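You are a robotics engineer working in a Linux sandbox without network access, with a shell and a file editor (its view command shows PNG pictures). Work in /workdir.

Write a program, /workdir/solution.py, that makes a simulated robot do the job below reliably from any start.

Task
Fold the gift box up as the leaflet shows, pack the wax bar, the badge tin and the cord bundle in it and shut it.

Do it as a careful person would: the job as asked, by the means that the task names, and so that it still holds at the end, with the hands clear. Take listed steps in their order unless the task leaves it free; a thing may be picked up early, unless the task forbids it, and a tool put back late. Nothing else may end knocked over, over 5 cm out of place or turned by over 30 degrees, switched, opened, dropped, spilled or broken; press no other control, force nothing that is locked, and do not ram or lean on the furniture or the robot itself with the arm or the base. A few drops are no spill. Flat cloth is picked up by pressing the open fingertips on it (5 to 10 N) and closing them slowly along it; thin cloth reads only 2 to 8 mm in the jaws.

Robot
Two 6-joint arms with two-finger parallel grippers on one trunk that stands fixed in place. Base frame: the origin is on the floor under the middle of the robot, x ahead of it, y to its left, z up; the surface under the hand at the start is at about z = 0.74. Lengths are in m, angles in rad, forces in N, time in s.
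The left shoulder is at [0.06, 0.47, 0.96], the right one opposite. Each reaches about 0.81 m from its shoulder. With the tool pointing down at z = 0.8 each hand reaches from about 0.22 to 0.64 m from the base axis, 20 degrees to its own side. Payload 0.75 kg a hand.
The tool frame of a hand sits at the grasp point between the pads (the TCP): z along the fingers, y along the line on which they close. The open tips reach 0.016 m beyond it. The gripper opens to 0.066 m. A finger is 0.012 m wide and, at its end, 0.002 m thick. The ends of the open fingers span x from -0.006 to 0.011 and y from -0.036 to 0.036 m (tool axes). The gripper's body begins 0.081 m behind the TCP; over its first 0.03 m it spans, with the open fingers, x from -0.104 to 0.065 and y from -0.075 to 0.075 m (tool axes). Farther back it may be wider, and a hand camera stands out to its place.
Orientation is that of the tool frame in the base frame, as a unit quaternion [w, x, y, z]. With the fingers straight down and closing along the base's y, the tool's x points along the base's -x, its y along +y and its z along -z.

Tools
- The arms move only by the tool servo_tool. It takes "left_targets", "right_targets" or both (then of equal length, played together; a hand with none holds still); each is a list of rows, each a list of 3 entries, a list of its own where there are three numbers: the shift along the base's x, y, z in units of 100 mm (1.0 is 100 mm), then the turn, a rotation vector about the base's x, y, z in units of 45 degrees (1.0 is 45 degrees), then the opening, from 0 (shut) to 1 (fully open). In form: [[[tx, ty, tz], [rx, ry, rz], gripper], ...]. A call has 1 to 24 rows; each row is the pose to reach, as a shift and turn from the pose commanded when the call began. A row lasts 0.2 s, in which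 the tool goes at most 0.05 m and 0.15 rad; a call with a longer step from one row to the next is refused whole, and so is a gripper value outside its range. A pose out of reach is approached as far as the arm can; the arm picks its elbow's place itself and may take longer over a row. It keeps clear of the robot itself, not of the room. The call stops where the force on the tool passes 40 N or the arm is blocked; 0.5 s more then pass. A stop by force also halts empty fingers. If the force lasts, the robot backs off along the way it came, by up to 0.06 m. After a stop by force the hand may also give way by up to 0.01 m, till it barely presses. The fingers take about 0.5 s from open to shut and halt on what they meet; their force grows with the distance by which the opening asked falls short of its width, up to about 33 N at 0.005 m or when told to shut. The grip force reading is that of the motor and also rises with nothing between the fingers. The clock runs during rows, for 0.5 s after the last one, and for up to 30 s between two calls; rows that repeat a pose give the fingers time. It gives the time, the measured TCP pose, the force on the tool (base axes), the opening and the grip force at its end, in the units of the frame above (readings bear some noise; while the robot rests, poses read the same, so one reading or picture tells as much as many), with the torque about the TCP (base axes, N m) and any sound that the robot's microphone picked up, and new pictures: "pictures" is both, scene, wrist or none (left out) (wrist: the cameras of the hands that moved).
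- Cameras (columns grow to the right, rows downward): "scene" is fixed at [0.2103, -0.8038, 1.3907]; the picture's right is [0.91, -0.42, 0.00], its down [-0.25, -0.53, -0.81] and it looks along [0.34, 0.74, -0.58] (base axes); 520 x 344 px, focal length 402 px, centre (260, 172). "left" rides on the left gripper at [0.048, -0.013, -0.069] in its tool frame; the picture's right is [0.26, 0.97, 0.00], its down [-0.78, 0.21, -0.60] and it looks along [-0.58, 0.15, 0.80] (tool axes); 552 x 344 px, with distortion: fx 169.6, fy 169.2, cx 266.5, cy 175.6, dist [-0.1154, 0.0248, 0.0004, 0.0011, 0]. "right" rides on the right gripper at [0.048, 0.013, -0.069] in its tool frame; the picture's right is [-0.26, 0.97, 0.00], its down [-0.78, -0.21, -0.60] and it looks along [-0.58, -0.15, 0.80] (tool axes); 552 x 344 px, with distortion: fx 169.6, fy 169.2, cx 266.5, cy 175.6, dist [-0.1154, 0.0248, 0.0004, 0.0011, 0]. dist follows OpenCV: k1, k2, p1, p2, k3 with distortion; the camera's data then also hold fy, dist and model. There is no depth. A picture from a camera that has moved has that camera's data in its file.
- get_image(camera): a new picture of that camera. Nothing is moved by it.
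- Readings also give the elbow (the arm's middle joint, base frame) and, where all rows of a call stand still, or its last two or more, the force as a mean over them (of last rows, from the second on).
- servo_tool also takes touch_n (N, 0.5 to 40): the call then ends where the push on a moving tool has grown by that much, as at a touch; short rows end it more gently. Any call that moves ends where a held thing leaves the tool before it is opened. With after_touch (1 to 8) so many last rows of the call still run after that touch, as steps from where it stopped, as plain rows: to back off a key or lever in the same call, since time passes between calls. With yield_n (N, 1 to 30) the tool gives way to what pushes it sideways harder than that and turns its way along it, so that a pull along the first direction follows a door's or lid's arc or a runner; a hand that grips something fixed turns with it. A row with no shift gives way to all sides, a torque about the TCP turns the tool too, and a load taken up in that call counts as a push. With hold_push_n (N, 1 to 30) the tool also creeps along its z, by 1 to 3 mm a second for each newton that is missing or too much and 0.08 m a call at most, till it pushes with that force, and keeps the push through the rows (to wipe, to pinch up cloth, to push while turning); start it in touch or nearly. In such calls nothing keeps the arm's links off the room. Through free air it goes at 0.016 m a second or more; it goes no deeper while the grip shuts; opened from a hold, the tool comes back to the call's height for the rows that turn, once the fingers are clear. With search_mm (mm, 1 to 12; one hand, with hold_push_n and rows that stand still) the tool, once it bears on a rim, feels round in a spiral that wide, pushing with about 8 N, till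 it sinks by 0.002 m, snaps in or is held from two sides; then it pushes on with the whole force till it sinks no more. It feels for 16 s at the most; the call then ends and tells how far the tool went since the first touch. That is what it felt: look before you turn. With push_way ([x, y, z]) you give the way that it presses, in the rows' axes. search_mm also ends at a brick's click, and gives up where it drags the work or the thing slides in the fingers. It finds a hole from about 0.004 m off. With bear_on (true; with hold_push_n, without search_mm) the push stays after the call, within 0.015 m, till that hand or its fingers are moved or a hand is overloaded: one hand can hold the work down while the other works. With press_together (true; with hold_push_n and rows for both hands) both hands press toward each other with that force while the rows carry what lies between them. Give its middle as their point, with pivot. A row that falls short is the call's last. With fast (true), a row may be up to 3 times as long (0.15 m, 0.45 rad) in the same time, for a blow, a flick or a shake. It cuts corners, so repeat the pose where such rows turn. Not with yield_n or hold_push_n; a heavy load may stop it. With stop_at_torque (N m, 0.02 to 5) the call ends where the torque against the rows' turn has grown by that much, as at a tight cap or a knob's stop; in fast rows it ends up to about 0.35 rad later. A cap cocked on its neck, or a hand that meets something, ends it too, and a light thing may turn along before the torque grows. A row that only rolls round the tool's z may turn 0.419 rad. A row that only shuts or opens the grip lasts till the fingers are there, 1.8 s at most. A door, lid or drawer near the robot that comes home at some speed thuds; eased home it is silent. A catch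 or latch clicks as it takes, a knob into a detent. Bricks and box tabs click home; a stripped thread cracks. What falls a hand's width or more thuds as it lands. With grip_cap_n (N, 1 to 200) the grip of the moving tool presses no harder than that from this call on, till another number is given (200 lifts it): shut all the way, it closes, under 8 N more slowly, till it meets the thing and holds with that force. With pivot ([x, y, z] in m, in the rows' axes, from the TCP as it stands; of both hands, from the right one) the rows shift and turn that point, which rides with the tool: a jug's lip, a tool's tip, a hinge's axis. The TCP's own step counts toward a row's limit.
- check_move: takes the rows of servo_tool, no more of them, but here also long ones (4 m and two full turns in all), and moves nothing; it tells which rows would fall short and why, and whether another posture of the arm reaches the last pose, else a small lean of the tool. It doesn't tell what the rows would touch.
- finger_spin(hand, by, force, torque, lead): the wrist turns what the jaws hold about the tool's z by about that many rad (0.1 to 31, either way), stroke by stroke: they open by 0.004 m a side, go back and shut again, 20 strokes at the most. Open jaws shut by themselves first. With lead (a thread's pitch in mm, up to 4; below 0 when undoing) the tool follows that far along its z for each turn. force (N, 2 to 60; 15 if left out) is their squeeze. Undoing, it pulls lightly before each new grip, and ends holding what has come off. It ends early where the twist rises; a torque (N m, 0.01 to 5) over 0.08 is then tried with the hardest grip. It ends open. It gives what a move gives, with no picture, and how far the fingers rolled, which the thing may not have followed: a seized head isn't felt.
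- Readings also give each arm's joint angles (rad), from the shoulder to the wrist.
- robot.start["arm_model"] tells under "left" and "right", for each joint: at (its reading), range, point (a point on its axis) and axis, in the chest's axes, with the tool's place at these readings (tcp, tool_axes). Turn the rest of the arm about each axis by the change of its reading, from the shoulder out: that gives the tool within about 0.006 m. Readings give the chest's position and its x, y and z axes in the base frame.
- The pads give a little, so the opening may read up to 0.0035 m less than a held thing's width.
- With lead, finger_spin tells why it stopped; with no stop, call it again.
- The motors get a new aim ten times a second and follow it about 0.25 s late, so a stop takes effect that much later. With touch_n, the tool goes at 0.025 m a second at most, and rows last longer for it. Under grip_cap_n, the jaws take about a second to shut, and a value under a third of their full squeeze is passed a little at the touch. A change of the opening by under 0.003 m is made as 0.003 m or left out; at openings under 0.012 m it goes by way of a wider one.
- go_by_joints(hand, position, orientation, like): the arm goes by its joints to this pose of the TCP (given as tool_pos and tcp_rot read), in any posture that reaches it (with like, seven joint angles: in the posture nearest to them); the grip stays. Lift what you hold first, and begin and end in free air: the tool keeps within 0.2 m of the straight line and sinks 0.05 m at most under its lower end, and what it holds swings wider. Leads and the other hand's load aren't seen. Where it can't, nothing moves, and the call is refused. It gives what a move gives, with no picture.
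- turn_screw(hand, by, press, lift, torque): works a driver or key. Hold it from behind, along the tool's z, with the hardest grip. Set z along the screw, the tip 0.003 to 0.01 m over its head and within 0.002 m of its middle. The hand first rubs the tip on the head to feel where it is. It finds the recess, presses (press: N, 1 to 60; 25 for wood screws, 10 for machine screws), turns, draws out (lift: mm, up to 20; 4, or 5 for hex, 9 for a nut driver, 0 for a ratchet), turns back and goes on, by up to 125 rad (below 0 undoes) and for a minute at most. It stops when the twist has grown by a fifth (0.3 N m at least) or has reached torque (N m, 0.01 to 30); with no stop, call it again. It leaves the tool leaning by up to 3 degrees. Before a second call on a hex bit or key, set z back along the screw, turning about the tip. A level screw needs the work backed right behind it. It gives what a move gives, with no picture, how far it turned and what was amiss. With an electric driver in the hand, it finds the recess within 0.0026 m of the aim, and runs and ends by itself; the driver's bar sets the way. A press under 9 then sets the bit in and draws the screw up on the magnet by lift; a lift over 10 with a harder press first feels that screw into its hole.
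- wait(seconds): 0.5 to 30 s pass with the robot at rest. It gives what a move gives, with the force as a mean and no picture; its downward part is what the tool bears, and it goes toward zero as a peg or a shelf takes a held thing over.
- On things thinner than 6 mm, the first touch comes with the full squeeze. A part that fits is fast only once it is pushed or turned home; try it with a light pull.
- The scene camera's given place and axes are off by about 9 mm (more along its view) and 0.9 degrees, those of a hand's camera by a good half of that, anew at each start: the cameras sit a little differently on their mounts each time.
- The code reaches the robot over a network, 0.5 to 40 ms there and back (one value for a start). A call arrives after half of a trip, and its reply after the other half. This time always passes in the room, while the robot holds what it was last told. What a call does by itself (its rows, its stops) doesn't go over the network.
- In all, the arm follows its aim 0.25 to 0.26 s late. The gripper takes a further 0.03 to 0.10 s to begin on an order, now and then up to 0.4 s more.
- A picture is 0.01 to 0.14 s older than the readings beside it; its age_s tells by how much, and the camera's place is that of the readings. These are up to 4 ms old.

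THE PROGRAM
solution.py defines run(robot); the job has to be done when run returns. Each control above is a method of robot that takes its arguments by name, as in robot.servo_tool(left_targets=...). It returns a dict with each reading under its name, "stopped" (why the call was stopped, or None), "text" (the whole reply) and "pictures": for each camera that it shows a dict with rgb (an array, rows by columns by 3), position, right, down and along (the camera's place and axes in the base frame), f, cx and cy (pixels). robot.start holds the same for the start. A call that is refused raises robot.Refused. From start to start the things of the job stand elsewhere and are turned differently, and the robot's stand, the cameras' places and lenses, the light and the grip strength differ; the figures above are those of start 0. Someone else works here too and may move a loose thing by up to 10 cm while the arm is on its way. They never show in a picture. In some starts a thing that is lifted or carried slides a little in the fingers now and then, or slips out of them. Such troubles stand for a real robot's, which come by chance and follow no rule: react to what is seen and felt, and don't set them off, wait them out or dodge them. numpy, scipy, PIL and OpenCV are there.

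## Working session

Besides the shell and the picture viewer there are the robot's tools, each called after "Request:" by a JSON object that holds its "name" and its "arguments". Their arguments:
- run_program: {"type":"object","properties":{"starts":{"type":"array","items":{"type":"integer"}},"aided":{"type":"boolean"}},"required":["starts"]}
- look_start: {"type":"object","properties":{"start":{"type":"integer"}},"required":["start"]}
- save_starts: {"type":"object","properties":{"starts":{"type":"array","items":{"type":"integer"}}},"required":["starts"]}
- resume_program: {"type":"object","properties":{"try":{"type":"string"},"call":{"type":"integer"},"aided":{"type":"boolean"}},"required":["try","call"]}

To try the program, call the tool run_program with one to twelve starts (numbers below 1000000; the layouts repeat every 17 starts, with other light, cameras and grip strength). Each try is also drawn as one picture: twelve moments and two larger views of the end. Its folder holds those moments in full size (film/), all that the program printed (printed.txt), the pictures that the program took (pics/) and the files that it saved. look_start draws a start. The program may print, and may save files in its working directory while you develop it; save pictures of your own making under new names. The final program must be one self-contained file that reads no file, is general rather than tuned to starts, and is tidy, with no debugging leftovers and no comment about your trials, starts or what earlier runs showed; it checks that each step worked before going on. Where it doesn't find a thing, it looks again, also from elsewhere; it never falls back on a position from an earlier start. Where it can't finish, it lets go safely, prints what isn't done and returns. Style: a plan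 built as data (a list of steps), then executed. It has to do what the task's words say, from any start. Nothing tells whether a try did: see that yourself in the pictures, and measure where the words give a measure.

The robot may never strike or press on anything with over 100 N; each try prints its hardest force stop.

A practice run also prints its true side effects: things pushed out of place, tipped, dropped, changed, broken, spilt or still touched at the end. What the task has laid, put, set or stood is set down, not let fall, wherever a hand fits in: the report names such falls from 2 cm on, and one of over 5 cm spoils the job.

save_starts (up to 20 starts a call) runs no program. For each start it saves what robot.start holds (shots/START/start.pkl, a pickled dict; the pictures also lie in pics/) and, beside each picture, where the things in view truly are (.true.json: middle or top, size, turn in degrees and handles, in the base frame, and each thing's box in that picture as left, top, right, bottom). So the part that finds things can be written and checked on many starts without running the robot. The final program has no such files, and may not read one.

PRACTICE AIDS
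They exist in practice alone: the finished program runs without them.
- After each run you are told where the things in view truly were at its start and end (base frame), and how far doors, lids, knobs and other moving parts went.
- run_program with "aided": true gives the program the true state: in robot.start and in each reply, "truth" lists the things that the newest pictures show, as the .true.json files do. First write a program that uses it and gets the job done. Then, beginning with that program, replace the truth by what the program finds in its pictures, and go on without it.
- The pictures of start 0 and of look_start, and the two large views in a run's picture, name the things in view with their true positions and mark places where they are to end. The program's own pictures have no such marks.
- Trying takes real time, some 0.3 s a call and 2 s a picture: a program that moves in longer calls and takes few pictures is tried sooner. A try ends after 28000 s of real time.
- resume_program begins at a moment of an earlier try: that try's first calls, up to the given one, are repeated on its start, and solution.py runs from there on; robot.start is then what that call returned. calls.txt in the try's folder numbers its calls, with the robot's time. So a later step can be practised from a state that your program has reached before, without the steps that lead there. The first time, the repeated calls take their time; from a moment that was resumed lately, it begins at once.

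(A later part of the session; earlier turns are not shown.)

```bash
cd /workdir && cat src/f_arm.py src/b_box.py
```

```text
# ---------------------------------------------------------------- moving an arm

OPEN, MOST_ROWS = 65.9, 24
NO_PUSH = np.zeros(3)
Stop = namedtuple('Stop', 'pose opening push', defaults=(None, None, None))  # None: stays as it is


class Trouble(Exception):
    """A step did not go as it should."""


def grip_pose(point, toward, lean=0.0, roll=0.0, ahead=0.0):
    """The tool with its fingertips at a point and its body leaning `toward` a level direction.

    With roll 0 or 180 the jaws close along that direction, and the point lies so far `ahead` of their middle.
    """
    toward = unit(vec(toward[0], toward[1], 0))
    tilt = rot(np.cross(Z, toward), lean)
    R = tilt @ rot(Z, roll) @ np.array([np.cross(Z, toward), toward, -Z]).T
    return pose(R, vec(*point) - ahead * tilt @ toward - R @ TIP)


def tip_of(tool):
    return apply(tool, TIP)


def raised(tool, height):
    return pose(p=height * Z) @ tool


def ease(side, poses):
    """How far (degrees) a run of tool poses stays from the joints' limits and from a stretched elbow or wrist."""
    qs = [joints_for(side, tool) for tool in poses]
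    if any(q is None for q in qs) or np.abs(np.diff(qs, axis=0)).max(initial=0) > 180:
        return -90.0
    wrists = np.array([q[4] * vec(cosd(q[3]), sind(q[3])) for q in qs + qs[-1:]])
    wrist = np.linalg.norm(np.linspace(wrists[:-1], wrists[1:], 8), axis=2).min()
    return min(wrist - 8, *(min(joint_margin(q), q[2] - 38) for q in qs))


class Arm:
    """Moves one hand to true poses: allows for the joints' reading errors, sag and friction."""

    def __init__(self, robot, side):
        self.robot, self.side = robot, side
        self.estimate, self.partner, self.clicks = None, None, 0
        self.read(robot.start)
        self.aim_joints, self.aim_opening = self.joints, self.opening
        self.push, self.trim, self.heading = NO_PUSH, np.zeros(6), np.zeros(6)
        self.friction = 0.75 * FRICTION
        self.sent, self.exact = None, False

    def read(self, reply):
        q = np.degrees(np.delete(reply[self.side + '_joint angles'], 2))
        finer = joints_for(self.side, pose(tool_at(self.side, q)[:3, :3], 1000 * vec(*reply[self.side + '_tool_pos'])), q)
        self.joints = q if finer is None or np.abs(finer - q).max() > 0.5 else finer
        self.opening = 1000 * reply[self.side + '_gripper_width']
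        self.grip = reply[self.side + '_grip_force']
        self.force, self.moment = vec(*reply[self.side + '_ft_force']), vec(*reply[self.side + '_moment'])
        self.clicks += ''.join(re.findall('heard:.*', reply['text'])).count('click')

    @property
    def offsets(self):
        return self.estimate.offsets(self.side)

    @property
    def tool(self):
        return tool_at(self.side, self.joints + self.offsets)

    @property
    def aim(self):
        return tool_at(self.side, self.aim_joints + self.offsets)

    @property
    def lag(self):
        """How far the fingertips stay behind their aim."""
        return tip_of(self.aim) - tip_of(self.tool)

    def command(self, q, push=NO_PUSH):
        """The pose to command so that the joints come to rest at these angles, pushing so hard."""
        return tool_at(self.side, q + self.trim - give(self.side, q, push) + self.friction * self.heading)

    def synchronise(self):
        """Give the arm a command that is known exactly, where it stands."""
        command = self.command(self.aim_joints)
        x, y, z, w = Rotation.from_matrix(command[:3, :3]).as_quat()
        self.read(self.robot.go_by_joints(hand=self.side, position=list(command[:3, 3] / 1000), orientation=[w, x, y, z]))
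        self.sent, self.exact = command, True

    def targets(self, rows):
        """The servo's rows for rows of (joints, opening, push), which become the arm's aim."""
        targets, start = [], self.sent
        for q, opening, push in rows:
            self.heading = np.clip(self.heading + (q - self.aim_joints) / 0.15, -1, 1)
            self.aim_joints, self.aim_opening, self.push = q, opening, push
            command = self.command(q, push)
            shift, turn = apart(command, self.sent)
            self.sent = blend(self.sent, command, 1 / max(shift / 48, turn / 8.3, 1), NOUGHT)
            shift, turn = (self.sent - start)[:3, 3], rotvec(self.sent @ inv(start))
            targets.append([list(shift / 100), list(turn / 45), float(np.clip(opening / OPEN, 0, 1))])
        return {self.side + '_targets': targets}

    def halted(self, reply):
        """Take in a reply; where the call did not run to its end, the aim becomes what the arm got to."""
        self.read(reply)
        if not reply['stopped'] and not re.search('out of reach|fell short|falls short', reply['text']):
            return False
        self.give_up_aim()
        self.sent, self.exact = self.command(self.joints), False
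        return True

    def give_up_aim(self):
        self.aim_joints, self.aim_opening, self.push, self.heading = self.joints, self.opening, NO_PUSH, np.zeros(6)

    def bear_again(self, reply):
        """A stop of the other arm leaves this one resting without force: give it back its push."""
        aim = Stop(self.aim, self.aim_opening, self.push)
        self.halted(reply)
        if aim.push.any():
            self.follow(aim)

    def send(self, rows, pictures='none', **options):
        """Play rows, call after call; they go on where something leaves the fingers, as the caller checks its grip."""
        for _ in range(len(rows) // MOST_ROWS + 6):
            batch, rows = rows[:MOST_ROWS], rows[MOST_ROWS:]
            reply = self.robot.servo_tool(**self.targets(batch), pictures=pictures, **options)
            if self.halted(reply):
                if reply['stopped']:
                    self.partner.bear_again(reply)
                if 'held thing left' not in reply['text']:
                    break
                row = re.search(r'stopped in row (\d+)', reply['text'])
                rows = batch[min(int(row.group(1)), len(batch)) - 1 if row else -1:] + rows
            if not rows:
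                return reply
        raise Trouble(f"the {self.side} arm halted: {reply['stopped'] or 'out of reach'}")

    def rows(self, stops, speed, turn):
        rows, q = [], self.aim_joints + self.offsets
        last = Stop(self.aim, self.aim_opening, self.push)
        for stop in stops:
            stop = Stop(*(old if new is None else new for old, new in zip(last, stop)))
            count = int(max(np.linalg.norm(tip_of(stop.pose) - tip_of(last.pose)) / speed,
                            np.linalg.norm(rotvec(stop.pose @ inv(last.pose))) / turn,
                            np.linalg.norm(stop.push - last.push) / 10)) + 1
            for t in np.arange(1, count + 1) / count:
                q = joints_for(self.side, blend(last.pose, stop.pose, t, TIP), q)
                if joint_margin(q) < -2:
                    raise Trouble(f'a pose is out of the {self.side} arm\'s reach')
                rows.append((q - self.offsets, (1 - t) * last.opening + t * stop.opening, (1 - t) * last.push + t * stop.push))
            last = stop
        return rows

    def follow(self, *stops, speed=25.0, turn=5.5, **options):
        """Go through the stops; speed (mm) and turn (degrees) are for each fifth of a second."""
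        return self.send(self.rows(stops, speed, turn), **options)

    def travel(self, target, opening=None, height=90.0):
        """Go to a pose with the fingertips at least so high over the table on the way."""
        def up(tool):
            lift = max(TABLE_Z + height - tip_of(tool)[2], 0)
            inward = unit((shoulder_of(self.side) - tip_of(tool)) * (1, 1, 0))
            for step in range(0, int(lift), 5):
                high = pose(p=lift * Z + step * inward) @ tool
                q = joints_for(self.side, high)
                if q is not None and q[2] > 28:
                    return high
            return raised(tool, lift)

        start, end = up(self.aim), up(target)
        if tip_of(start)[2] > tip_of(self.aim)[2] + 1:
            self.follow(Stop(start, push=NO_PUSH))
        if not self.exact:
            self.synchronise()
        q0, q1 = self.aim_joints + self.offsets, joints_for(self.side, end)
        if joint_margin(q1) < -2:
            raise Trouble(f'a pose is out of the {self.side} arm\'s reach')
        stops, count = [], int(np.abs(q1 - q0).max() / 12) + 1
        for t in np.arange(1, count + 1) / count:
            tool = tool_at(self.side, q0 + t * (q1 - q0))
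            level = raised(tool, (1 - t) * tip_of(start)[2] + t * tip_of(end)[2] - tip_of(tool)[2])
            stops.append(Stop(level if joint_margin(joints_for(self.side, level, q0 + t * (q1 - q0))) > 0 else tool, opening))
        self.follow(*stops, Stop(target), speed=32, turn=6.2)
        if np.linalg.norm(self.lag) > 6:
            self.synchronise()
        else:
            self.learn()

    def learn(self):
        """In free air: put what the joints lag behind down to friction and to sag."""
        lag = np.clip(self.aim_joints - self.joints, -0.6, 0.6)
        self.friction = np.clip(self.friction + 0.3 * lag * self.heading, 0.2 * FRICTION, 1.5 * FRICTION)
        self.trim = 0.7 * self.trim + 0.3 * lag

    def approach(self, above, target, within=1.2):
        """Come down to a pose in free air; what the joints miss it by is allowed for in another run-up."""
        for _ in range(4):
            self.follow(Stop(above, push=NO_PUSH), Stop(target), speed=10)
            if np.linalg.norm(self.lag) < within:
                return
            self.trim = np.clip(self.trim + 0.8 * (self.aim_joints - self.joints), -1.2, 1.2)

    def bear(self, force, least=0.5):
        """Bring the downward push of the resting fingertips to so many newtons, or at least to a share of that."""
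        for _ in range(4):
            missing = force - self.force[2]
            if abs(missing) < 3:
                return
            self.follow(Stop(push=self.push - 0.8 * np.clip(missing, -10, 10) * Z))
        if least and self.force[2] < least * force:
            raise Trouble(f'the {self.side} hand found nothing to press on')

    def press(self, target, force):
        self.follow(Stop(target), Stop(push=-force * Z), speed=4)
        self.bear(force)

    def lift_off(self, height=80):
        self.follow(Stop(push=NO_PUSH), Stop(raised(self.aim, height)))

    def wait(self, seconds):
        self.read(self.robot.wait(seconds=seconds))

    def pictures(self, which='wrist'):
        reply = self.follow(Stop(), pictures=which)
        return [Picture(name, data, self.joints) for name, data in reply['pictures'].items()]
# ---------------------------------------------------------------- the box
# Box frame: origin on the table under the middle of the floor, y toward the lid.

CARD = 3.0
HALF_W, HALF_D, WALL = 76.5, 81.5, 51.0
EAR_Y, TOP_Y, INNER_Y, LID_Y, FLAP_Y, WING_X = 78.2, 132.6, 139.3, 132.4, 285.0, 72.0


def band(x0, y0, x1, y1):
    return [(-x0, y0), (x0, y0), (x1, y1), (-x1, y1)]


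def make_panels():
    """name: (parent, point on the crease, way from the crease into the panel, outline)."""
    panels = {
        'floor': (None, None, None, band(HALF_W, -HALF_D, HALF_W, HALF_D)),
        'front': ('floor', (0, -HALF_D), (0, -1), band(HALF_W, -HALF_D, HALF_W, -TOP_Y)),
        'rim': ('front', (0, -TOP_Y), (0, -1), band(73.5, -TOP_Y, 73.5, -INNER_Y)),
        'inner': ('rim', (0, -INNER_Y), (0, -1), band(73.0, -INNER_Y, 70.5, -187.5)),
        'back': ('floor', (0, HALF_D), (0, 1), band(HALF_W, HALF_D, HALF_W, LID_Y)),
        'lid': ('back', (0, LID_Y), (0, 1), band(WING_X, LID_Y, WING_X, FLAP_Y)),
        'flap': ('lid', (0, FLAP_Y), (0, 1), band(67.0, FLAP_Y, 55.5, 328.0)),
    }
    wing = [(WING_X, 138), (82, 141), (92, 148), (104, 163), (115, 186), (115, 262), (WING_X, 279)]
    for s, tag in ((1, '+'), (-1, '-')):
        def mirror(outline, sy=1):
            return [(s * x, sy * y) for x, y in outline]
        side = [(HALF_W, -EAR_Y), (127.5, -EAR_Y), (127.5, EAR_Y), (HALF_W, EAR_Y)]
        panels['side' + tag] = ('floor', (s * HALF_W, 0), (s, 0), mirror(side))
        for sy, name, end in ((-1, 'front ear', 138.0), (1, 'back ear', 136.0)):
            ear = [(79.5, EAR_Y), (125.5, EAR_Y), (125.5, end - 20), (116.5, end), (79.5, end)]
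            panels[name + tag] = ('side' + tag, (s * 102.5, sy * EAR_Y), (0, sy), mirror(ear, sy))
        panels['wing' + tag] = ('lid', (s * WING_X, 209), (s, 0), mirror(wing))
        tab = [(25, -187.5), (58, -187.5), (56, -190.5), (27, -190.5)]
        panels['tab' + tag] = ('inner', (s * 41.5, -187.5), (0, -1), mirror(tab))
    return panels


class Panel:
    """A convex piece of the flat blank and the crease that it hangs on."""

    def __init__(self, parent, point, way, outline):
        self.parent = parent
        corners = np.array(outline, float)
        ahead = np.roll(corners, -1, 0)
        if np.sum(corners[:, 0] * ahead[:, 1] - corners[:, 1] * ahead[:, 0]) < 0:
            corners = corners[::-1]
        self.corners = corners
        self.edges = np.roll(corners, -1, 0) - corners
        self.normals = unit(self.edges[:, ::-1] * (1, -1))
        self.offsets = np.sum(self.normals * corners, 1)
        if parent:
            self.point = vec(*point, CARD / 2)
            self.way = vec(*way, 0)
            self.axis = np.cross(self.way, Z)

    def outside(self, xy):
        """How far flat points lie outside the outline (negative inside)."""
        return np.max(xy @ self.normals.T - self.offsets, -1)


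PANELS = {name: Panel(*data) for name, data in make_panels().items()}


def panel_poses(angles):
    """For each panel, the move from its place in the flat blank to its folded place."""
    poses = {}
    for name, panel in PANELS.items():
        if panel.parent is None:
            poses[name] = np.eye(4)
        elif angles.get(name):
            poses[name] = poses[panel.parent] @ turn_about(panel.point, panel.axis, angles[name])
        else:
            poses[name] = poses[panel.parent]
    return poses


def hangs_on(name, crease):
    return name is not None and (name == crease or hangs_on(PANELS[name].parent, crease))


def edge_points(step=5.0):
    """Points along the cuts and creases of the flat blank: panel index, place, outward normal, is a crease."""
    rows = []
    for i, (name, panel) in enumerate(PANELS.items()):
        children = [p for p in PANELS.values() if p.parent == name]
        for corner, edge, normal in zip(panel.corners, panel.edges, panel.normals):
            count = int(np.linalg.norm(edge) / step)
            for t in (np.arange(count) + 0.5) / max(count, 1):
                point = corner + t * edge
                beyond = point + 0.5 * normal
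                if panel.parent is None or PANELS[panel.parent].outside(beyond) > 0:
                    creased = any(child.outside(beyond) <= 0 for child in children)
                    rows.append((i, (*point, CARD / 2), (*normal, 0), creased))
    return [np.array(column) for column in zip(*rows)]


CREASES = [name for name in PANELS if name != 'floor' and not name.startswith('tab')]
EDGE_PANEL, EDGE_POINT, EDGE_NORMAL, EDGE_CREASED = edge_points()
EDGE_MOVES = np.array([[hangs_on(name, crease) for crease in CREASES] for name in PANELS])[EDGE_PANEL]


def card_points(angles, inset=0.0):
    """The edge points of the folded box, so far in from the edges."""
    poses = np.array(list(panel_poses(angles).values()))[EDGE_PANEL]
    return np.einsum('nij,nj->ni', poses[:, :3, :3], EDGE_POINT - inset * EDGE_NORMAL) + poses[:, :3, 3]


def first_hit(poses, eye, points):
    """Share of the way from the eye to each point at which the ray first meets card."""
    nearest = np.full(len(points), np.inf)
    for name, panel in PANELS.items():
        back = inv(poses[name])
        start = apply(back, eye)
        ray = apply(back, points) - start
        t = (CARD / 2 - start[2]) / np.where(abs(ray[:, 2]) < 1e-6, 1e-6, ray[:, 2])
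        hit = (t > 0) & (panel.outside(start[:2] + t[:, None] * ray[:, :2]) < 0)
        nearest = np.where(hit, np.minimum(nearest, t), nearest)
    return nearest
```

```bash
cd /workdir && cat exp/devkit.py exp/all.py build.sh w/acts.py w/lg.sh w/tc.sh; nproc; free -g
```

```text
import pickle,signal,sys,copy,traceback,time
np.set_printoptions(precision=1,suppress=True,linewidth=220)
def _too_long(*a): raise TimeoutError('watchdog')
SH={'back wall':'back','right back ear':'back ear+','left back ear':'back ear-','lid':'lid','right side':'side+','left side':'side-','right lid wing':'wing+','left lid wing':'wing-','front wall':'front','right front ear':'front ear+','left front ear':'front ear-','wall top':'rim','inner wall':'inner','lid flap':'flap'}
AB=lambda n: n.replace('front ear','fe').replace('back ear','be').replace('side','s').replace('wing','w')
class Spy:
    def __init__(s,r,n=0): s.r=r; s.start=r.start; s.n=n; s.ang={}; s.T={}; s.Bt=None; s.t=0; s.last={}; s.note(r.start); s.Refused=getattr(r,'Refused',Exception)
    def note(s,r):
        s.last=r; s.t=r.get('t',s.t); T={t['name']:t for t in r.get('truth',[])}; s.T.update(T)
        s.ang.update({SH[n[9:]]:t['now'] for n,t in T.items() if n[9:] in SH})
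        if 'gift box' in T: b=T['gift box']; s.Bt=flat_pose(b['centre'][0]*1e3,b['centre'][1]*1e3,b['yaw']); s.tilt=b['tilt']; s.bz=b['centre'][2]*1e3-741.5
    def __getattr__(s,k):
        f=getattr(s.r,k)
        def g(**a):
            s.n+=1
            if s.n>3000: raise TimeoutError('too many calls')
            r=f(**a); s.note(r); return r
        return g
D=type('D',(),{})(); D.log=[]; D.verbose=1; D.fine=.9; D.shown={}; D.depth=0
def _truth():
    sp=D.spy
    if sp.Bt is None: return ''
    ch={n:a for n,a in sp.ang.items() if abs(a-D.shown.get(n,0))>D.fine}; D.shown.update(ch)
    return f"| {sp.Bt[0,3]:.0f},{sp.Bt[1,3]:.0f},{yaw_of(sp.Bt):.0f}"+(f" tilt{sp.tilt} z{sp.bz:.0f}" if sp.tilt or abs(sp.bz)>1.2 else '')+' '+' '.join(f"{AB(n)}={a:.{1 if D.fine<.5 else 0}f}" for n,a in ch.items())
def _caller():
    f=sys._getframe(2); names=[]
    while f and not isinstance(f.f_locals.get('self',f.f_locals.get('j')),Job):
        names.append(f.f_code.co_name); f=f.f_back
    return (f"{f.f_code.co_name}." if f else '')+(names[-1] if names else '')
def _show(arm,tag):
    B=inv(arm.estimate.box); T=B@arm.tool; w=arm.opening; r=D.spy.last
    extra=[l[:90] for l in r.get('text','').split('\n') if l and not l.startswith(('t:','left_','right_','chest','truth','right joints','left joints','stops so far'))]
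    e=apply(B,tip_of(arm.tool))-apply(B,tip_of(arm.aim)); F=B[:3,:3]@arm.force
    print(f"#{D.spy.n} {D.spy.t:.0f}s {tag} {arm.side[0]} [{' '.join('%.0f'%v for v in tip_of(T))}] L{np.degrees(np.arccos(min(1,-T[2,2]))):.0f} e[{' '.join('%.1f'%v for v in e)}] F[{' '.join('%.0f'%v for v in F)}]{(' M[%.1f %.1f]'%tuple((B[:3,:3]@arm.moment)[:2])) if D.fine<.3 else ''} w{w:.1f}/{arm.grip:.0f}",_truth(),*extra)
_send,_wait,_update=Arm.send,Arm.wait,Estimate.update
def send(self,*a,**k):
    tag=_caller(); D.depth+=1
    try: r=_send(self,*a,**k)
    except Trouble: D.depth==1 and _show(self,tag+' HALT'); raise
    finally: D.depth-=1
    if k.get('pictures','none')=='none' and not D.depth: _show(self,tag)
    return r
def wait(self,seconds): _wait(self,seconds); _show(self,'wait')
def update(self,p,strict):
    if strict<10: return _update(self,p,strict)
    x0,P0=self.x.copy(),self.P.copy(); f=self.fit(p); keep=self.fit; self.fit=lambda p: f
    try: ok=_update(self,p,strict)
    finally: del self.fit
    _keep(p,x0,P0,self)
    ang=' '.join(f"{AB(n)}={a:.0f}({D.spy.ang.get(n,0):.0f})" for n,a in self.angles.items() if abs(a-x0[34+CREASES.index(n)])>1 or abs(a-D.spy.ang.get(n,a))>3)
    err='' if D.spy.Bt is None else wrap(self.x[:3]-(*D.spy.Bt[:2,3],yaw_of(D.spy.Bt)))
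    print(f"#{D.spy.n} look {p.name[0]} {f[2]:.0f}/{f[3]:.0f}/{f[4]:.0f}{'' if ok>0 else ' REJECTED' if ok else ' blind'} moved{wrap(self.x[:3]-x0[:3])} err{err} {ang}")
    return ok
def _keep(p,x0,P0,est):
    name=f'my_{D.spy.n:03d}_{p.name}.png'
    if not D.dry: cv2.imwrite(name,p.rgb[...,::-1])
    D.log.append(dict(n=D.spy.n,file=name,name=p.name,joints=p.joints,data={k:v for k,v in p._data.items() if k!='rgb'},x0=x0,P0=P0,x=est.x.copy(),P=est.P.copy(),mounts=est.mounts,ang=dict(D.spy.ang),Bt=D.spy.Bt,T=copy.deepcopy(D.spy.T)))
_pic=Picture.__init__
def pic_init(self,name,data,joints=None): _pic(self,name,data,joints); self._data=data
Arm.send,Arm.wait,Estimate.update,Picture.__init__=send,wait,update,pic_init
_refind=Job.refind
def refind(self,pictures,*a):
    x0,P0=self.estimate.x.copy(),self.estimate.P.copy(); ok=_refind(self,pictures,*a); e=self.estimate
    for p in pictures: _keep(p,x0,P0,e)
    ang=' '.join(f"{AB(n)}={a:.0f}({D.spy.ang.get(n,0):.0f})" for n,a in e.angles.items() if abs(a-x0[34+CREASES.index(n)])>1 or abs(a-D.spy.ang.get(n,a))>3)
    err='' if D.spy.Bt is None else wrap(e.x[:3]-(*D.spy.Bt[:2,3],yaw_of(D.spy.Bt)))
    print(f"#{D.spy.n} refind {'ok' if ok else 'FAIL'} moved{wrap(e.x[:3]-x0[:3])} err{err} {ang}")
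    return ok
Job.refind=refind
_spot=Job.spot
def spot(self,item,pictures,*a):
    m=_spot(self,item,pictures,*a); t=D.spy.T.get(item.name); P=self.places.get(item.name)
    if pictures is not getattr(self,'first',None):
        for p in pictures: _keep(p,self.estimate.x.copy(),self.estimate.P.copy(),self.estimate)
    print(f"#{D.spy.n} spot {item.name[:3]} miss {m:.1f}",'' if P is None else f"at {P[0,3]:.0f},{P[1,3]:.0f},{wrap(yaw_of(P),180):.0f}",'' if not t else f"true {t['centre'][0]*1e3:.0f},{t['centre'][1]*1e3:.0f},{wrap(t['yaw'],180):.0f} z{t['centre'][2]*1e3:.0f} tilt{t['tilt']}")
    return m
Job.spot=spot
def snap(job,arm,which='both'):
    for p in arm.pictures(which): _keep(p,job.estimate.x.copy(),job.estimate.P.copy(),job.estimate)
    print(f'#{D.spy.n} snap',_truth())
def freeze(job):
    def flat(o):
        if isinstance(o,Arm): return ('ARM',o.side)
        if isinstance(o,dict): return {k:flat(v) for k,v in o.items()}
        if hasattr(o,'__dict__') and type(o).__name__ in globals(): return ('OBJ',type(o).__name__,flat(o.__dict__))
        if isinstance(o,list): return [flat(v) for v in o]
        return o
    return pickle.dumps(dict(job=flat({k:v for k,v in job.__dict__.items() if k not in('robot','arms','estimate','first')}),est=job.estimate.__dict__,
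        arms={s:{k:v for k,v in a.__dict__.items() if k not in('robot','estimate','partner')} for s,a in job.arms.items()},n=D.spy.n,ang=D.spy.ang))
def thaw(state,robot):
    d=pickle.loads(state); job=Job.__new__(Job); job.robot=D.spy=Spy(robot,d['n']); D.spy.ang={**d['ang'],**D.spy.ang}; D.shown=dict(D.spy.ang)
    job.estimate=Estimate.__new__(Estimate); job.estimate.__dict__=d['est']; job.arms={}
    for s,v in d['arms'].items():
        a=job.arms[s]=Arm.__new__(Arm); a.__dict__=v; a.robot=job.robot; a.estimate=job.estimate
    job.arms['left'].partner=job.arms['right']; job.arms['right'].partner=job.arms['left']
    def un(o):
        if isinstance(o,tuple) and o and isinstance(o[0],str) and o[0]=='ARM': return job.arms[o[1]]
        if isinstance(o,tuple) and o and isinstance(o[0],str) and o[0]=='OBJ': x=globals()[o[1]].__new__(globals()[o[1]]); x.__dict__=un(o[2]); return x
        if isinstance(o,dict): return {k:un(v) for k,v in o.items()}
        if isinstance(o,list): return [un(v) for v in o]
        return o
    job.__dict__.update(un(d['job'])); return job
def dev_run(robot,steps,real=3600):
    """steps: list of (name, function of the job)"""
    signal.signal(signal.SIGALRM,_too_long); signal.alarm(real); signal.signal(signal.SIGVTALRM,_too_long); signal.setitimer(signal.ITIMER_VIRTUAL,900)
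    import io,builtins; D.out=io.StringIO(); keep=sys.stdout
    if type(robot).__name__!='Fake': sys.stdout=D.out
    D.dry=type(robot).__name__=='Fake'; states={}; t0=time.time()
    if STATE: job=thaw(STATE,robot); steps=steps[[n for n,_ in steps].index(FROM):]
    else: D.spy=Spy(robot); job=Job(D.spy)
    if D.dry: robot.attach(job)
    try:
        for name,f in steps:
            states[name]=(D.spy.n,freeze(job)); print(f'== {name} at call {D.spy.n}'); f(job)
        states['END']=(D.spy.n,freeze(job))
    except Exception as e: print('FAILED',repr(e)[:150],[(f.name,f.lineno) for f in traceback.extract_tb(e.__traceback__)][1:])
    finally:
        signal.alarm(0)
        if not D.dry: pickle.dump(D.log,open('log.pkl','wb')); pickle.dump(states,open('states.pkl','wb'))
        print('END call',D.spy.n,f'real {time.time()-t0:.0f}s',' '.join(f"{AB(n)}={a:.0f}" for n,a in D.spy.ang.items()))
        sys.stdout=keep
        if not D.dry: open('log.txt','w').write(D.out.getvalue()); print(''.join(D.out.getvalue().splitlines(True)[-2:]))
def chain(j,arm):
    if D.dry: return
    T=inv(j.box)@arm.tool; tips=[apply(T,TIP+s*arm.opening/2*Y) for s in (1,-1)]; tips.sort(key=lambda p:p[1]); P=panel_poses(D.spy.ang)
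    a=apply(inv(P['inner']),tips[1]); b=apply(inv(P['front']),tips[0])
    print(f"   inner r {-a[1]-INNER_Y:.0f} off {-a[2]:.1f}  outer r {-b[1]-HALF_D:.0f} off {-b[2]:.1f}  front {D.spy.ang['front']:.0f} curl {D.spy.ang['rim']+D.spy.ang['inner']:.0f}")
_together=Job.together
def together(self,pairs): _together(self,pairs); _show(self.left,'both'); _show(self.right,'both')
Job.together=together
def _do(j,step):
    D.fine=.4 if step.action in (Job.shut,Job.latch_front) else .9
    if not j.carry_out(step): raise Trouble('gave up: '+step.what)
NAMES='find items sides clear backears startfront frontears raise latch wings flap topack bar tin cord shut'.split()
STEPS=[(n,lambda j,s=s:_do(j,s)) for n,s in zip(NAMES,PLAN)]+[('retire',lambda j:(j.retire(),snap(j,j.right,'scene')))]
def run(robot): dev_run(robot,STEPS,7000)
#!/bin/bash
# build.sh EXP [RUNDIR STEP [FROM]]
cd /workdir; cat src/[a-z]_*.py exp/devkit.py exp/$1.py > solution.py
python3 - "$@" >> solution.py <<'Q'
import sys,pickle
if len(sys.argv)>2:
    n,st=pickle.load(open(f'/workdir/runs/{sys.argv[2]}/states.pkl','rb'))[sys.argv[3]]
    print('STATE=',repr(st)); print('FROM=',repr(sys.argv[-1])); print('resume',sys.argv[2],'call',n,file=sys.stderr)
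else: print('STATE=None')
Q
grep -n "while " src/*.py exp/$1.py | grep -v '#' | grep -v '"""'
true
"""acts.py RUN START... : one line per step with the sequence of actions and resulting true angles"""
import re,sys,glob
for s in sys.argv[2:]:
    f=glob.glob(f'/workdir/runs/{int(sys.argv[1]):03d}_start{s}/log.txt')+glob.glob(f'/workdir/runs/{int(sys.argv[1]):03d}_start{s}_*/log.txt')
    print('---',s); seq=[]; last=None; t=0; t0=0; ch={}; box=''
    def flush():
        global ch
        if last: seq.append(last+(':'+box if last in('carry','drag') else '')+(('('+','.join(f'{k}{v}' for k,v in ch.items())+')') if ch else ''))
        ch={}
    name=None
    for l in open(f[0]):
        if l.startswith(('==','END')):
            flush(); last=None
            if name and seq: print(f'{name} {t-t0}s',' '.join(seq)[:700])
            name=l.split()[1]; seq=[]; t0=t; continue
        if re.match('[a-z]',l): flush(); last=None; seq.append('!!'+l.split(': ',1)[-1][:45].strip()); continue
        m=re.match(r'#\d+ (\d+)s (\w+)\S* .*\| (\S+)(.*)',l)
        if not m: continue
        t=int(m[1]); a=m[2].replace('_box','').replace('look_at_flap','L')
        if a in('wait','park','level_by_feel','let_go','hold_down','tuck_ears','both','carry_out','lower'): a=last
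        if a!=last: flush(); last=a
        box=m[3]; ch.update({k:round(float(v)) for k,v in re.findall(r'([a-z+-]+)=(-?[\d.]+)',m[4]) if k[:2] not in('fe','be') or a=='turn_ear' and float(v)>40})
        if 'click' in l: ch['CLICK']=''
#!/bin/bash
# lg.sh RUN START [from-step] [grep -v pattern]
f=$(ls -d /workdir/runs/$(printf %03d $1)_start$2*)/log.txt
sed -n "/== ${3:-}/,\$p" $f | grep -Ev "${4:-^$}" | sed 's/\.follow//' | cut -c1-170
sed 's/\.follow//; s/trial//' runs/$1*/log.txt | sed -E 's/ [0-9]+s  l//; s/\| [-0-9,]+//' | paste - - | tr -s ' ' | cut -c1-220
2
               total        used        free      shared  buff/cache   available
Mem:               3           0           3           0           0           3
Swap:              0           0           0
```

```bash
cd /workdir && python3 w/acts.py 53 1 10 | cut -c1-600; sed -n '/== sides/,/== clear/p' runs/053_start1/log.txt | sed 's/\.follow//' | cut -c1-150 | sed -n '1,130p'
```

```text
--- 1
sides 822s drag:445,-476,-161 L pry(s+20) L pry(s+27) !!the right arm halted: stopped in row 2 (right L bend(s+69) L squash(s+89) L carry:357,-326,162(s+90) L pry L pry L pry(s-15,s+89) L pry(s-16) L pry(s-16) L pry(s-16) L pry(s-15) L drag:349,-322,159 L pry(s-16) L pry(s-16) L pry(s-16) L pry(s-16) L pry(s-16) L pry(s-16) L drag:344,-322,158 L pry(s-24) !!the side- does not stay up L drag:480,-315,150 L squash(s+95) L carry:344,-324,161(s+90) L pry(s-30) L bend(s-69) L squash(s-88) L
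clear 87s sight pick set_down sight drag_item sight pick set_down sight drag_item sight pick set_down
backears 110s carry:343,3,180(s-88) turn_ear(be+83,s-89,inner0,rim0,front0,be-84)
startfront 69s L pry(inner24,rim1) L
frontears 93s turn_ear(fe+91,fe-92)
raise 40s L pull_up(inner21,rim0,front51,back0)
latch 2360s roll_over(front52,back-1,inner70,rim37,s-89,lid0) !!the left arm halted: stopped in row 9 (right roll_over(inner82,rim12,front52,back-1,lid0,s-89,s+92) !!the tabs do not click home roll_over(inner82,rim10,front52,s-89,lid0) !!the tabs do not click home roll_over(inner82,rim10,front52,s-89,lid0) !!the tabs do not click home roll_over(inner82,rim10,front52,s-89,lid0) !!the tabs do not click home
--- 10
sides 502s L pry(s+21) L pry(s+30) L bend(s+68) L squash(s+89) L carry:331,-327,162 L pry(s-15) L pry(s-17) L pry(s-26) !!the right arm halted: stopped in row 2 (right L drag:441,-313,157 carry:475,-317,157 L squash(s+94) L carry:335,-323,162(s+89) L pry(s-26) L pry(s-26) L bend(s-69) L squash(s-92) L
clear 70s sight pick set_down sight pick set_down sight drag_item sight pick set_down
backears 110s carry:332,0,-180(s+90,s-90) turn_ear(front0,inner0,s+89,be+84,be-84)
startfront 69s L pry(rim1,inner23) L
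frontears 91s turn_ear(s+90,fe+91,fe-92,back0,lid0)
raise 39s L pull_up(front51,rim0,inner19,back1,lid0)
latch 51s roll_over(s-90,back0,w+0,front90,rim80,inner99,CLICK) latch_front
wings 427s carry:293,-21,180 L pry(w-18) !!the right arm halted: stopped in row 9 (right L pry(w-29) L carry:293,-19,180 L bend(w-70) L squash(w-97) L drag:392,-36,-172 L pry(w+26) carry:479,-57,180 L pry(w+36) L bend(w+69) carry:477,-50,-180 L squash(w+92,w-92) L
flap 132s L pry(flap22) L pry(flap32) L bend(flap70) L
topack 73s carry:399,4,-177 drag:349,36,172 carry:326,-9,180(back-1) drag:328,36,178
bar 32s sight pick put_in lies_inside
tin 31s sight pick put_in lies_inside
cord 25s sight pick put_in lies_inside
shut 489s drag:335,-17,179 hold_tray lift_lid(w-90,s+88,back2,lid17) swing_lid(lid71,back22) tuck_flap !!the wings do not go in hold_tray swing_lid(lid73,back26) tuck_flap !!the wings do not go in recognise hold_tray swing_lid(s+89,back34,lid78) !!a pose is out of the right arm's reach hold_tray swing_lid(s-91,lid78,w-90,w+91,back35) !!a pose is out of the right arm's reach hold_tray swing_lid !!a pose is out of the right arm's reach
== sides at call 2
#3 9s park.travel l [50 -693 170] L0 e[0.1 0.2 0.9] F[-4 3 0] w65.9/0 | 537,-285,-167 
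#4 12s drag_box.travel r [0 -1 75] L0 e[0.1 -0.7 1.7] F[9 1 1] w65.9/0 | 537,-285,-167 
#5 look r 135/5/2 moved[-1.7  0.5  0.1] err[-2.8  2.1  0.2] 
#6 14s drag_box r [-1 0 11] L0 e[-0.6 0.0 2.4] F[-1 -1 2] w65.9/0 | 537,-285,-167 
#7 16s drag_box.press r [1 0 2] L0 e[0.6 0.4 -0.6] F[-4 -1 12] w65.9/0 | 537,-285,-167 
#8 18s drag_box r [85 -57 2] L1 e[2.0 6.6 -0.6] F[-8 1 9] w65.9/0 | 444,-251,-164 
#9 20s drag_box r [9 3 74] L1 e[2.6 0.0 -3.9] F[1 0 -3] w65.9/0 | 442,-251,-164 
#10 look s 278/1/1 moved[-4.2 -6.9  3.5] err[-1.7  1.4  0.7] 
#10 look r 134/7/1 moved[-1.2  0.3  0.1] err[-2.9  1.6  0.8] 
#11 22s drag_box.travel r [1 -1 71] L0 e[0.9 -0.7 -1.7] F[-7 -2 -2] w65.9/0 | 442,-251,-164 
#12 look r 130/7/0 moved[-0.1 -0.1 -0. ] err[-3.   1.5  0.7] 
#13 24s drag_box r [-0 1 11] L0 e[-0.1 0.7 2.4] F[-1 -1 2] w65.9/0 | 442,-251,-164 
#14 25s drag_box.press r [1 1 2] L0 e[0.6 1.2 -0.5] F[-2 -1 15] w65.9/0 | 442,-251,-164 
#15 29s drag_box r [41 138 3] L0 e[1.6 -2.4 -0.3] F[-5 -3 8] w65.9/0 | 443,-381,-162 
#16 30s drag_box r [4 4 77] L1 e[1.0 0.8 -1.0] F[1 -0 -3] w65.9/0 | 443,-383,-162 
#17 look s 223/-0/1 moved[-0.2  7.4  1.5] err[-1.9  1.   0.2] 
#17 look r 131/3/1 moved[-1.2  0.3 -0. ] err[-3.1  1.3  0.2] 
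#18 32s drag_box.travel r [1 -1 72] L0 e[0.7 -0.5 -1.2] F[6 1 2] w65.9/0 | 443,-383,-162 
#19 look r 133/6/0 moved[ 0.2 -0.  -0. ] err[-2.9  1.3  0.1] 
#20 34s drag_box r [-2 -0 11] L0 e[-2.0 -0.4 2.3] F[-1 1 3] w65.9/0 | 443,-383,-162 
#21 36s drag_box.press r [-1 -0 3] L0 e[-0.7 -0.2 -0.5] F[-3 -0 16] w65.9/0 | 443,-383,-162 
#22 39s drag_box r [36 118 2] L0 e[-1.7 -6.9 -0.6] F[2 -8 15] w65.9/0 | 445,-476,-161 
#23 40s drag_box r [2 -1 76] L1 e[1.6 0.5 -1.3] F[1 0 -4] w65.9/0 | 445,-476,-161 
#24 look s 160/0/5 moved[ 0.7 28.5  1.1] err[-1.6 -1.6  0.3] 
#24 look r 128/1/0 moved[-0.6  0.8 -0.1] err[-2.2 -0.8  0.2] 
#25 45s look_at_flap.travel r [83 -0 81] L0 e[-1.7 -0.5 1.3] F[-5 3 -2] w65.9/0 | 445,-476,-161 
#26 look r 103/2/1 moved[-0.9 -0.   0. ] err[-3.1 -0.9  0.2] 
#27 47s pry r [96 0 11] L4 e[-1.0 0.3 0.0] F[-2 0 2] w65.9/0 | 445,-476,-161 
#28 look r 88/0/0 moved[0.  0.5 0. ] err[-3.1 -0.4  0.3] 
#29 50s pry.approach r [98 0 5] L4 e[0.4 0.2 -0.2] F[-1 -0 2] w65.9/0 | 445,-476,-161 
#30 51s pry.press r [99 0 2] L4 e[1.1 0.3 -0.5] F[-3 1 20] w65.2/0 | 445,-476,-161 
#31 52s pry.press r [99 0 2] L4 e[1.1 0.3 -0.6] F[-4 2 23] w65.2/0 | 445,-476,-161 
#32 52s level_by_feel r [99 0 2] L4 e[0.2 0.4 0.5] F[-2 0 24] w65.2/0 | 445,-476,-161 
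#33 53s level_by_feel r [99 0 1] L3 e[0.0 0.3 -0.1] F[-1 1 24] w65.2/0 | 445,-476,-161 
#34 54s level_by_feel r [99 0 1] L3 e[0.2 0.1 -0.3] F[-1 0 20] w65.2/0 | 445,-476,-161 
#35 55s level_by_feel r [99 0 1] L2 e[0.6 0.1 -0.6] F[2 1 20] w65.9/0 | 445,-476,-161 
#36 55s pry.bear r [99 0 1] L2 e[0.6 0.0 -0.7] F[1 0 22] w65.9/0 | 445,-476,-161 
#37 57s pry r [97 -0 1] L2 e[0.4 -0.0 -0.6] F[1 0 23] w60.8/13 | 444,-476,-161 
#38 60s pry r [96 0 8] L11 e[0.2 0.4 -1.1] F[7 -2 26] w59.8/14 | 444,-476,-161 s+=16
#39 65s wait r [96 0 8] L11 e[0.0 0.4 -1.1] F[7 -2 26] w59.8/13 | 445,-476,-161 
#40 68s pry r [95 0 12] L18 e[0.2 0.4 -1.7] F[7 -2 25] w59.0/14 | 445,-476,-161 s+=25
#41 73s wait r [94 1 12] L18 e[0.0 0.5 -1.6] F[7 -1 26] w58.7/14 | 445,-476,-161 
#42 75s pry r [92 1 16] L26 e[-0.2 0.8 -2.0] F[11 -4 30] w58.0/14 | 445,-476,-161 s+=34
#43 77s pry.bear r [95 0 15] L27 e[2.2 0.5 -2.4] F[5 -0 26] w54.0/12 | 445,-476,-161 
#44 83s wait r [94 1 15] L27 e[1.9 0.6 -2.5] F[7 -1 25] w54.0/12 | 445,-476,-161 s+=33
#45 85s pry r [93 1 18] L35 e[3.3 1.0 -3.1] F[11 -4 26] w51.8/10 | 445,-476,-161 s+=40
#46 94s wait r [93 1 18] L35 e[2.7 1.1 -3.4] F[11 -1 26] w51.8/10 | 446,-476,-161 
#47 95s pry r [93 1 19] L36 e[3.1 1.0 -2.1] F[9 -2 13] w53.6/0 | 446,-475,-161 s+=20
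#48 97s pry r [89 1 80] L35 e[-0.4 1.4 -1.0] F[1 -0 -3] w65.9/0 | 450,-475,-161 
#49 100s look_at_flap.travel r [83 1 80] L0 e[-1.4 0.5 0.5] F[-5 2 -2] w65.9/0 | 450,-475,-161 
#50 look r 98/2/1 moved[4.4 0.5 0.3] err[-3.7 -0.9  0.5] s+=19(20)
#51 102s pry r [97 -0 23] L0 e[0.5 -0.4 0.3] F[-2 0 2] w65.9/0 | 450,-475,-161 
#52 look r 80/0/0 moved[-0.1  0.7  0. ] err[-3.9 -0.2  0.5] 
#53 104s pry.approach r [97 -0 7] L0 e[0.4 -0.3 -0.0] F[-2 -0 2] w65.9/0 | 450,-475,-161 
#54 106s pry.press r [97 -1 2] L0 e[0.7 -0.7 -0.6] F[-0 1 21] w65.9/0 | 450,-475,-161 
#55 106s pry.press r [97 -1 2] L0 e[0.7 -0.7 -0.6] F[0 0 21] w65.9/0 | 450,-475,-161 
#56 107s pry.press r [97 -1 2] L0 e[0.6 -0.6 -0.7] F[-1 1 25] w65.5/0 | 450,-475,-161 
#57 108s pry r [96 -1 2] L0 e[1.5 -0.7 -0.7] F[5 -1 23] w56.9/16 | 448,-475,-161 
#58 111s pry r [95 -0 7] L10 e[1.6 -0.4 -1.2] F[6 -2 25] w55.8/15 | 448,-475,-161 s+=32
#59 117s wait r [95 -0 7] L10 e[1.4 -0.3 -1.1] F[6 -1 25] w55.4/15 | 448,-475,-161 
#60 119s pry r [95 -0 11] L19 e[3.2 -0.2 -1.9] F[10 -2 28] w51.8/12 | 448,-475,-161 s+=42
#61 125s wait r [94 -0 11] L19 e[2.9 -0.2 -1.9] F[10 -3 28] w51.5/12 | 449,-475,-161 
#62 127s pry r [93 -0 14] L28 e[4.4 -0.1 -2.6] F[11 -2 25] w48.2/11 | 449,-475,-161 s+=51
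#63 136s wait r [93 0 14] L28 e[4.0 0.2 -2.8] F[10 -1 25] w48.2/10 | 450,-475,-161 
#64 136s pry HALT r [96 0 17] L29 e[0.0 0.0 0.0] F[2 -1 8] w57.2/0 | 451,-474,-161 s+=27 stopped in row 2 (right hand): the force on the tool passed i
stand the sides up: the right arm halted: stopped in row 2 (right hand): the force on the tool passed its limit at 43 N (the readings are from after t
#65 138s wait r [94 1 16] L28 e[-2.1 0.5 -1.1] F[-1 0 2] w51.8/0 | 451,-475,-161 
#66 139s let_go r [95 1 18] L29 e[0.9 0.3 1.7] F[3 -1 10] w60.1/0 | 453,-474,-161 
#67 141s let_go r [139 -22 98] L28 e[-3.1 2.2 -2.8] F[-4 3 -2] w61.6/0 | 454,-474,-161 
#68 142s wait l [-176 -847 171] L1 e[0.0 0.0 0.0] F[0 1 -1] w65.9/0 | 454,-474,-161 
#69 143s let_go l [-176 -847 171] L1 e[0.0 -0.0 0.0] F[-1 1 -1] w65.9/0 | 454,-474,-161 
#70 144s park.travel r [141 -22 146] L28 e[-1.6 1.3 -3.2] F[1 0 -4] w61.6/0 | 454,-474,-161 
#72 149s park.travel r [77 -128 170] L0 e[-0.6 0.6 0.3] F[-5 -0 1] w65.9/0 | 454,-474,-161 
#73 150s carry_out.travel r [78 -128 228] L0 e[0.7 0.5 -1.8] F[-0 0 -3] w65.9/0 | 454,-474,-161 
#74 152s carry_out.travel r [7 -28 227] L0 e[0.4 0.9 -2.9] F[6 -2 -2] w65.9/0 | 454,-474,-161 
#75 refind ok moved[5.  1.8 0.2] err[-2.9  0.5  0.8] s+=24(27)
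#76 162s look_at_flap.travel r [84 -1 80] L0 e[-0.7 -0.6 0.2] F[-1 0 1] w65.9/0 | 454,-474,-161 
#77 look r 97/2/0 moved[-0.6 -0.4 -0. ] err[-3.5  0.1  0.8] s+=25(27)
#78 165s bend r [120 -1 69] L45 e[0.6 -0.7 -1.1] F[-1 1 3] w43.9/0 | 454,-474,-161 
#79 168s bend r [92 -0 20] L45 e[0.1 -0.4 0.0] F[3 -2 2] w43.9/0 | 454,-474,-161 
#80 170s bend r [95 0 24] L45 e[-1.2 0.3 2.5] F[-2 -1 -1] w2.2/32 | 461,-474,-162 s+=42
#81 175s bend r [74 1 35] L1 e[-2.5 1.4 2.6] F[2 -1 5] w2.2/31 | 459,-476,-162 s+=87
#82 178s bend r [57 2 31] L29 e[-4.5 2.3 2.5] F[2 1 11] w1.8/31 | 459,-476,-162 s+=118
#83 185s wait r [56 2 30] L29 e[-4.8 2.3 2.4] F[2 1 9] w1.8/30 | 459,-476,-162 
#84 187s bend r [84 1 34] L15 e[-0.6 1.1 2.5] F[-4 3 4] w1.8/31 | 456,-474,-161 s+=74
#85 189s bend r [86 1 86] L15 e[1.3 0.6 -0.3] F[1 0 -4] w40.0/0 | 456,-474,-161 s+=69
#86 191s look_at_flap.travel r [-5 -2 82] L0 e[1.3 -1.6 1.8] F[6 -2 1] w65.9/0 | 456,-474,-161 
#87 look r 102/2/1 moved[-5.5 -2.5 -0.2] err[-3.4  0.3  0.5] 
#88 195s squash r [92 1 38] L20 e[1.2 1.0 -1.0] F[3 -1 2] w39.2/0 | 456,-474,-161 
#89 196s squash r [90 1 38] L20 e[-0.6 1.3 -0.9] F[3 -2 2] w1.8/31 | 456,-474,-161 
#91 203s squash r [50 2 30] L41 e[1.5 2.0 -0.1] F[9 -2 8] w1.8/31 | 456,-474,-161 s+=132
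#92 207s squash r [35 2 23] L21 e[-2.4 1.7 0.1] F[-2 2 6] w17.3/2 | 460,-473,-161 fe+=-7 s+=140 be+=-7
#93 210s squash r [27 2 22] L2 e[0.6 1.8 4.0] F[1 1 15] w29.5/3 | 460,-473,-161 fe+=-19 s+=146 be+=-20
#94 211s squash r [27 2 21] L1 e[0.2 1.8 3.5] F[1 -0 18] w29.5/2 | 460,-473,-161 fe+=-23 s+=147 be+=-23
#95 216s wait r [26 2 21] L1 e[0.2 1.9 3.0] F[1 -0 16] w28.8/0 | 460,-473,-161 fe+=-28 s+=148 be+=-28
#96 216s squash r [26 2 21] L1 e[0.1 1.8 2.6] F[1 2 19] w28.8/0 | 460,-473,-161 
#97 221s wait r [26 2 20] L1 e[-0.4 1.8 1.5] F[-1 2 17] w28.4/0 | 460,-473,-161 fe+=-36 s+=150 be+=-36
#98 224s squash r [64 -1 41] L0 e[-0.1 -1.2 -0.8] F[-5 1 -3] w28.8/0 | 473,-468,-162 fe+=-16 s+=89 be+=-17
#99 226s squash r [62 1 92] L0 e[-1.8 0.6 0.1] F[0 -1 -4] w40.0/0 | 473,-468,-162 
#100 227s look_at_flap.travel r [-7 1 79] L0 e[-0.3 1.1 -1.1] F[7 -1 1] w65.9/0 | 473,-468,-162 
#101 look r 110/1/2 moved[ 8.7  3.4 -1.6] err[-4.2  0.4 -0.1] s+=90(89) fe+=-18(-16) be+=-17(-17)
#102 230s carry_box.travel r [75 -1 79] L0 e[-1.8 -1.3 -1.3] F[-4 2 -3] w50.0/0 | 473,-468,-162 
#103 look r 92/11/20 moved[-3.9 -0.9  0.7] err[-8.1 -0.5  0.6] s+=93(89) fe+=-15(-16) be+=-16(-17)
#104 232s carry_box r [79 -2 24] L0 e[2.1 -1.9 -1.2] F[-2 -0 3] w50.0/0 | 473,-468,-162 
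#105 233s carry_box r [78 -2 24] L0 e[1.4 -1.7 -2.0] F[1 -0 3] w1.8/31 | 468,-469,-162 
#106 235s carry_box r [110 -112 26] L0 e[1.2 0.1 0.9] F[-4 2 -3] w1.8/31 | 407,-399,179 tilt1 z2 
#107 238s carry_box r [74 -1 82] L0 e[-2.7 -0.7 1.3] F[1 1 -5] w50.4/0 | 407,-399,179 s+=88
#108 look s 153/4/1 moved[ 1.3 -1.1 -0.2] err[-2.6  0.9  0.7] s+=93(88) fe+=-17(-16)
#108 look r 93/4/10 moved[-4.9 -0.6  0.3] err[-7.5  0.3  1. ] s+=92(88)
#109 240s carry_box.travel r [76 -0 81] L0 e[-0.2 -0.2 0.6] F[-5 -2 -2] w50.4/0 | 407,-399,179 
#110 look r 119/4/6 moved[-2.  -0.7  0.2] err[-9.5 -0.3  1.3] s+=93(88)
#111 242s carry_box r [79 1 24] L0 e[2.5 0.8 -1.9] F[-1 -0 1] w50.4/0 | 407,-399,179 
#112 243s carry_box r [79 1 22] L1 e[2.9 0.9 -3.0] F[-1 -1 3] w1.8/31 | 400,-398,-180 
#113 244s carry_box r [105 -48 25] L0 e[0.5 1.3 0.2] F[-4 -0 -4] w1.8/31 | 374,-362,171 tilt1 z2 
#114 247s carry_box r [76 -0 82] L0 e[-0.8 -0.0 2.0] F[1 1 -3] w50.4/0 | 374,-362,171 
#115 look s 154/13/1 moved[1.3 1.5 0.4] err[-4.4  1.   0.4] s+=93(88)
#115 look r 95/14/9 moved[-5.1 -0.1  0.3] err[-9.5  0.9  0.7] s+=94(88)
#116 249s carry_box.travel r [80 2 80] L0 e[3.2 1.7 -0.2] F[-4 -2 -1] w50.4/0 | 374,-362,171 
#117 look r 98/3/2 moved[ 0.8 -1.2 -0. ] err[-8.7 -0.2  0.7] s+=93(88)
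#118 251s carry_box r [79 1 25] L0 e[2.0 0.9 -0.5] F[-0 -2 3] w50.4/0 | 374,-362,171 
#119 252s carry_box r [79 2 24] L0 e[2.2 1.6 -1.5] F[-0 0 3] w1.8/31 | 369,-361,172 
#120 254s carry_box r [94 -44 24] L0 e[-1.5 2.0 -0.2] F[2 5 4] w1.8/31 | 357,-326,162 s+=90
#121 256s carry_box r [75 -0 79] L0 e[-1.9 -0.4 -0.7] F[1 1 -3] w49.7/0 | 357,-326,162 
#122 look s 190/4/3 moved[-1.1 -2.3  0.8] err[-8.1 -2.6  0.8] s+=93(89)
#122 look r 111/4/5 moved[-1.6  1.1  0. ] err[-9.7 -1.6  0.8] s+=94(89)
#124 266s look_at_flap.travel r [-85 2 80] L0 e[-0.8 1.9 0.3] F[5 3 1] w65.9/0 | 357,-326,162 
#125 look r 85/1/6 moved[ 1.  -0.8 -0.3] err[-8.7 -2.4  0.5] s+=94(89)
#126 268s pry r [-95 0 10] L4 e[2.5 0.2 -1.1] F[0 -0 2] w65.9/0 | 357,-326,162 
#127 look r 81/3/3 moved[ 0.6  0.3 -0.2] err[-8.1 -2.1  0.3] s+=94(89)
```

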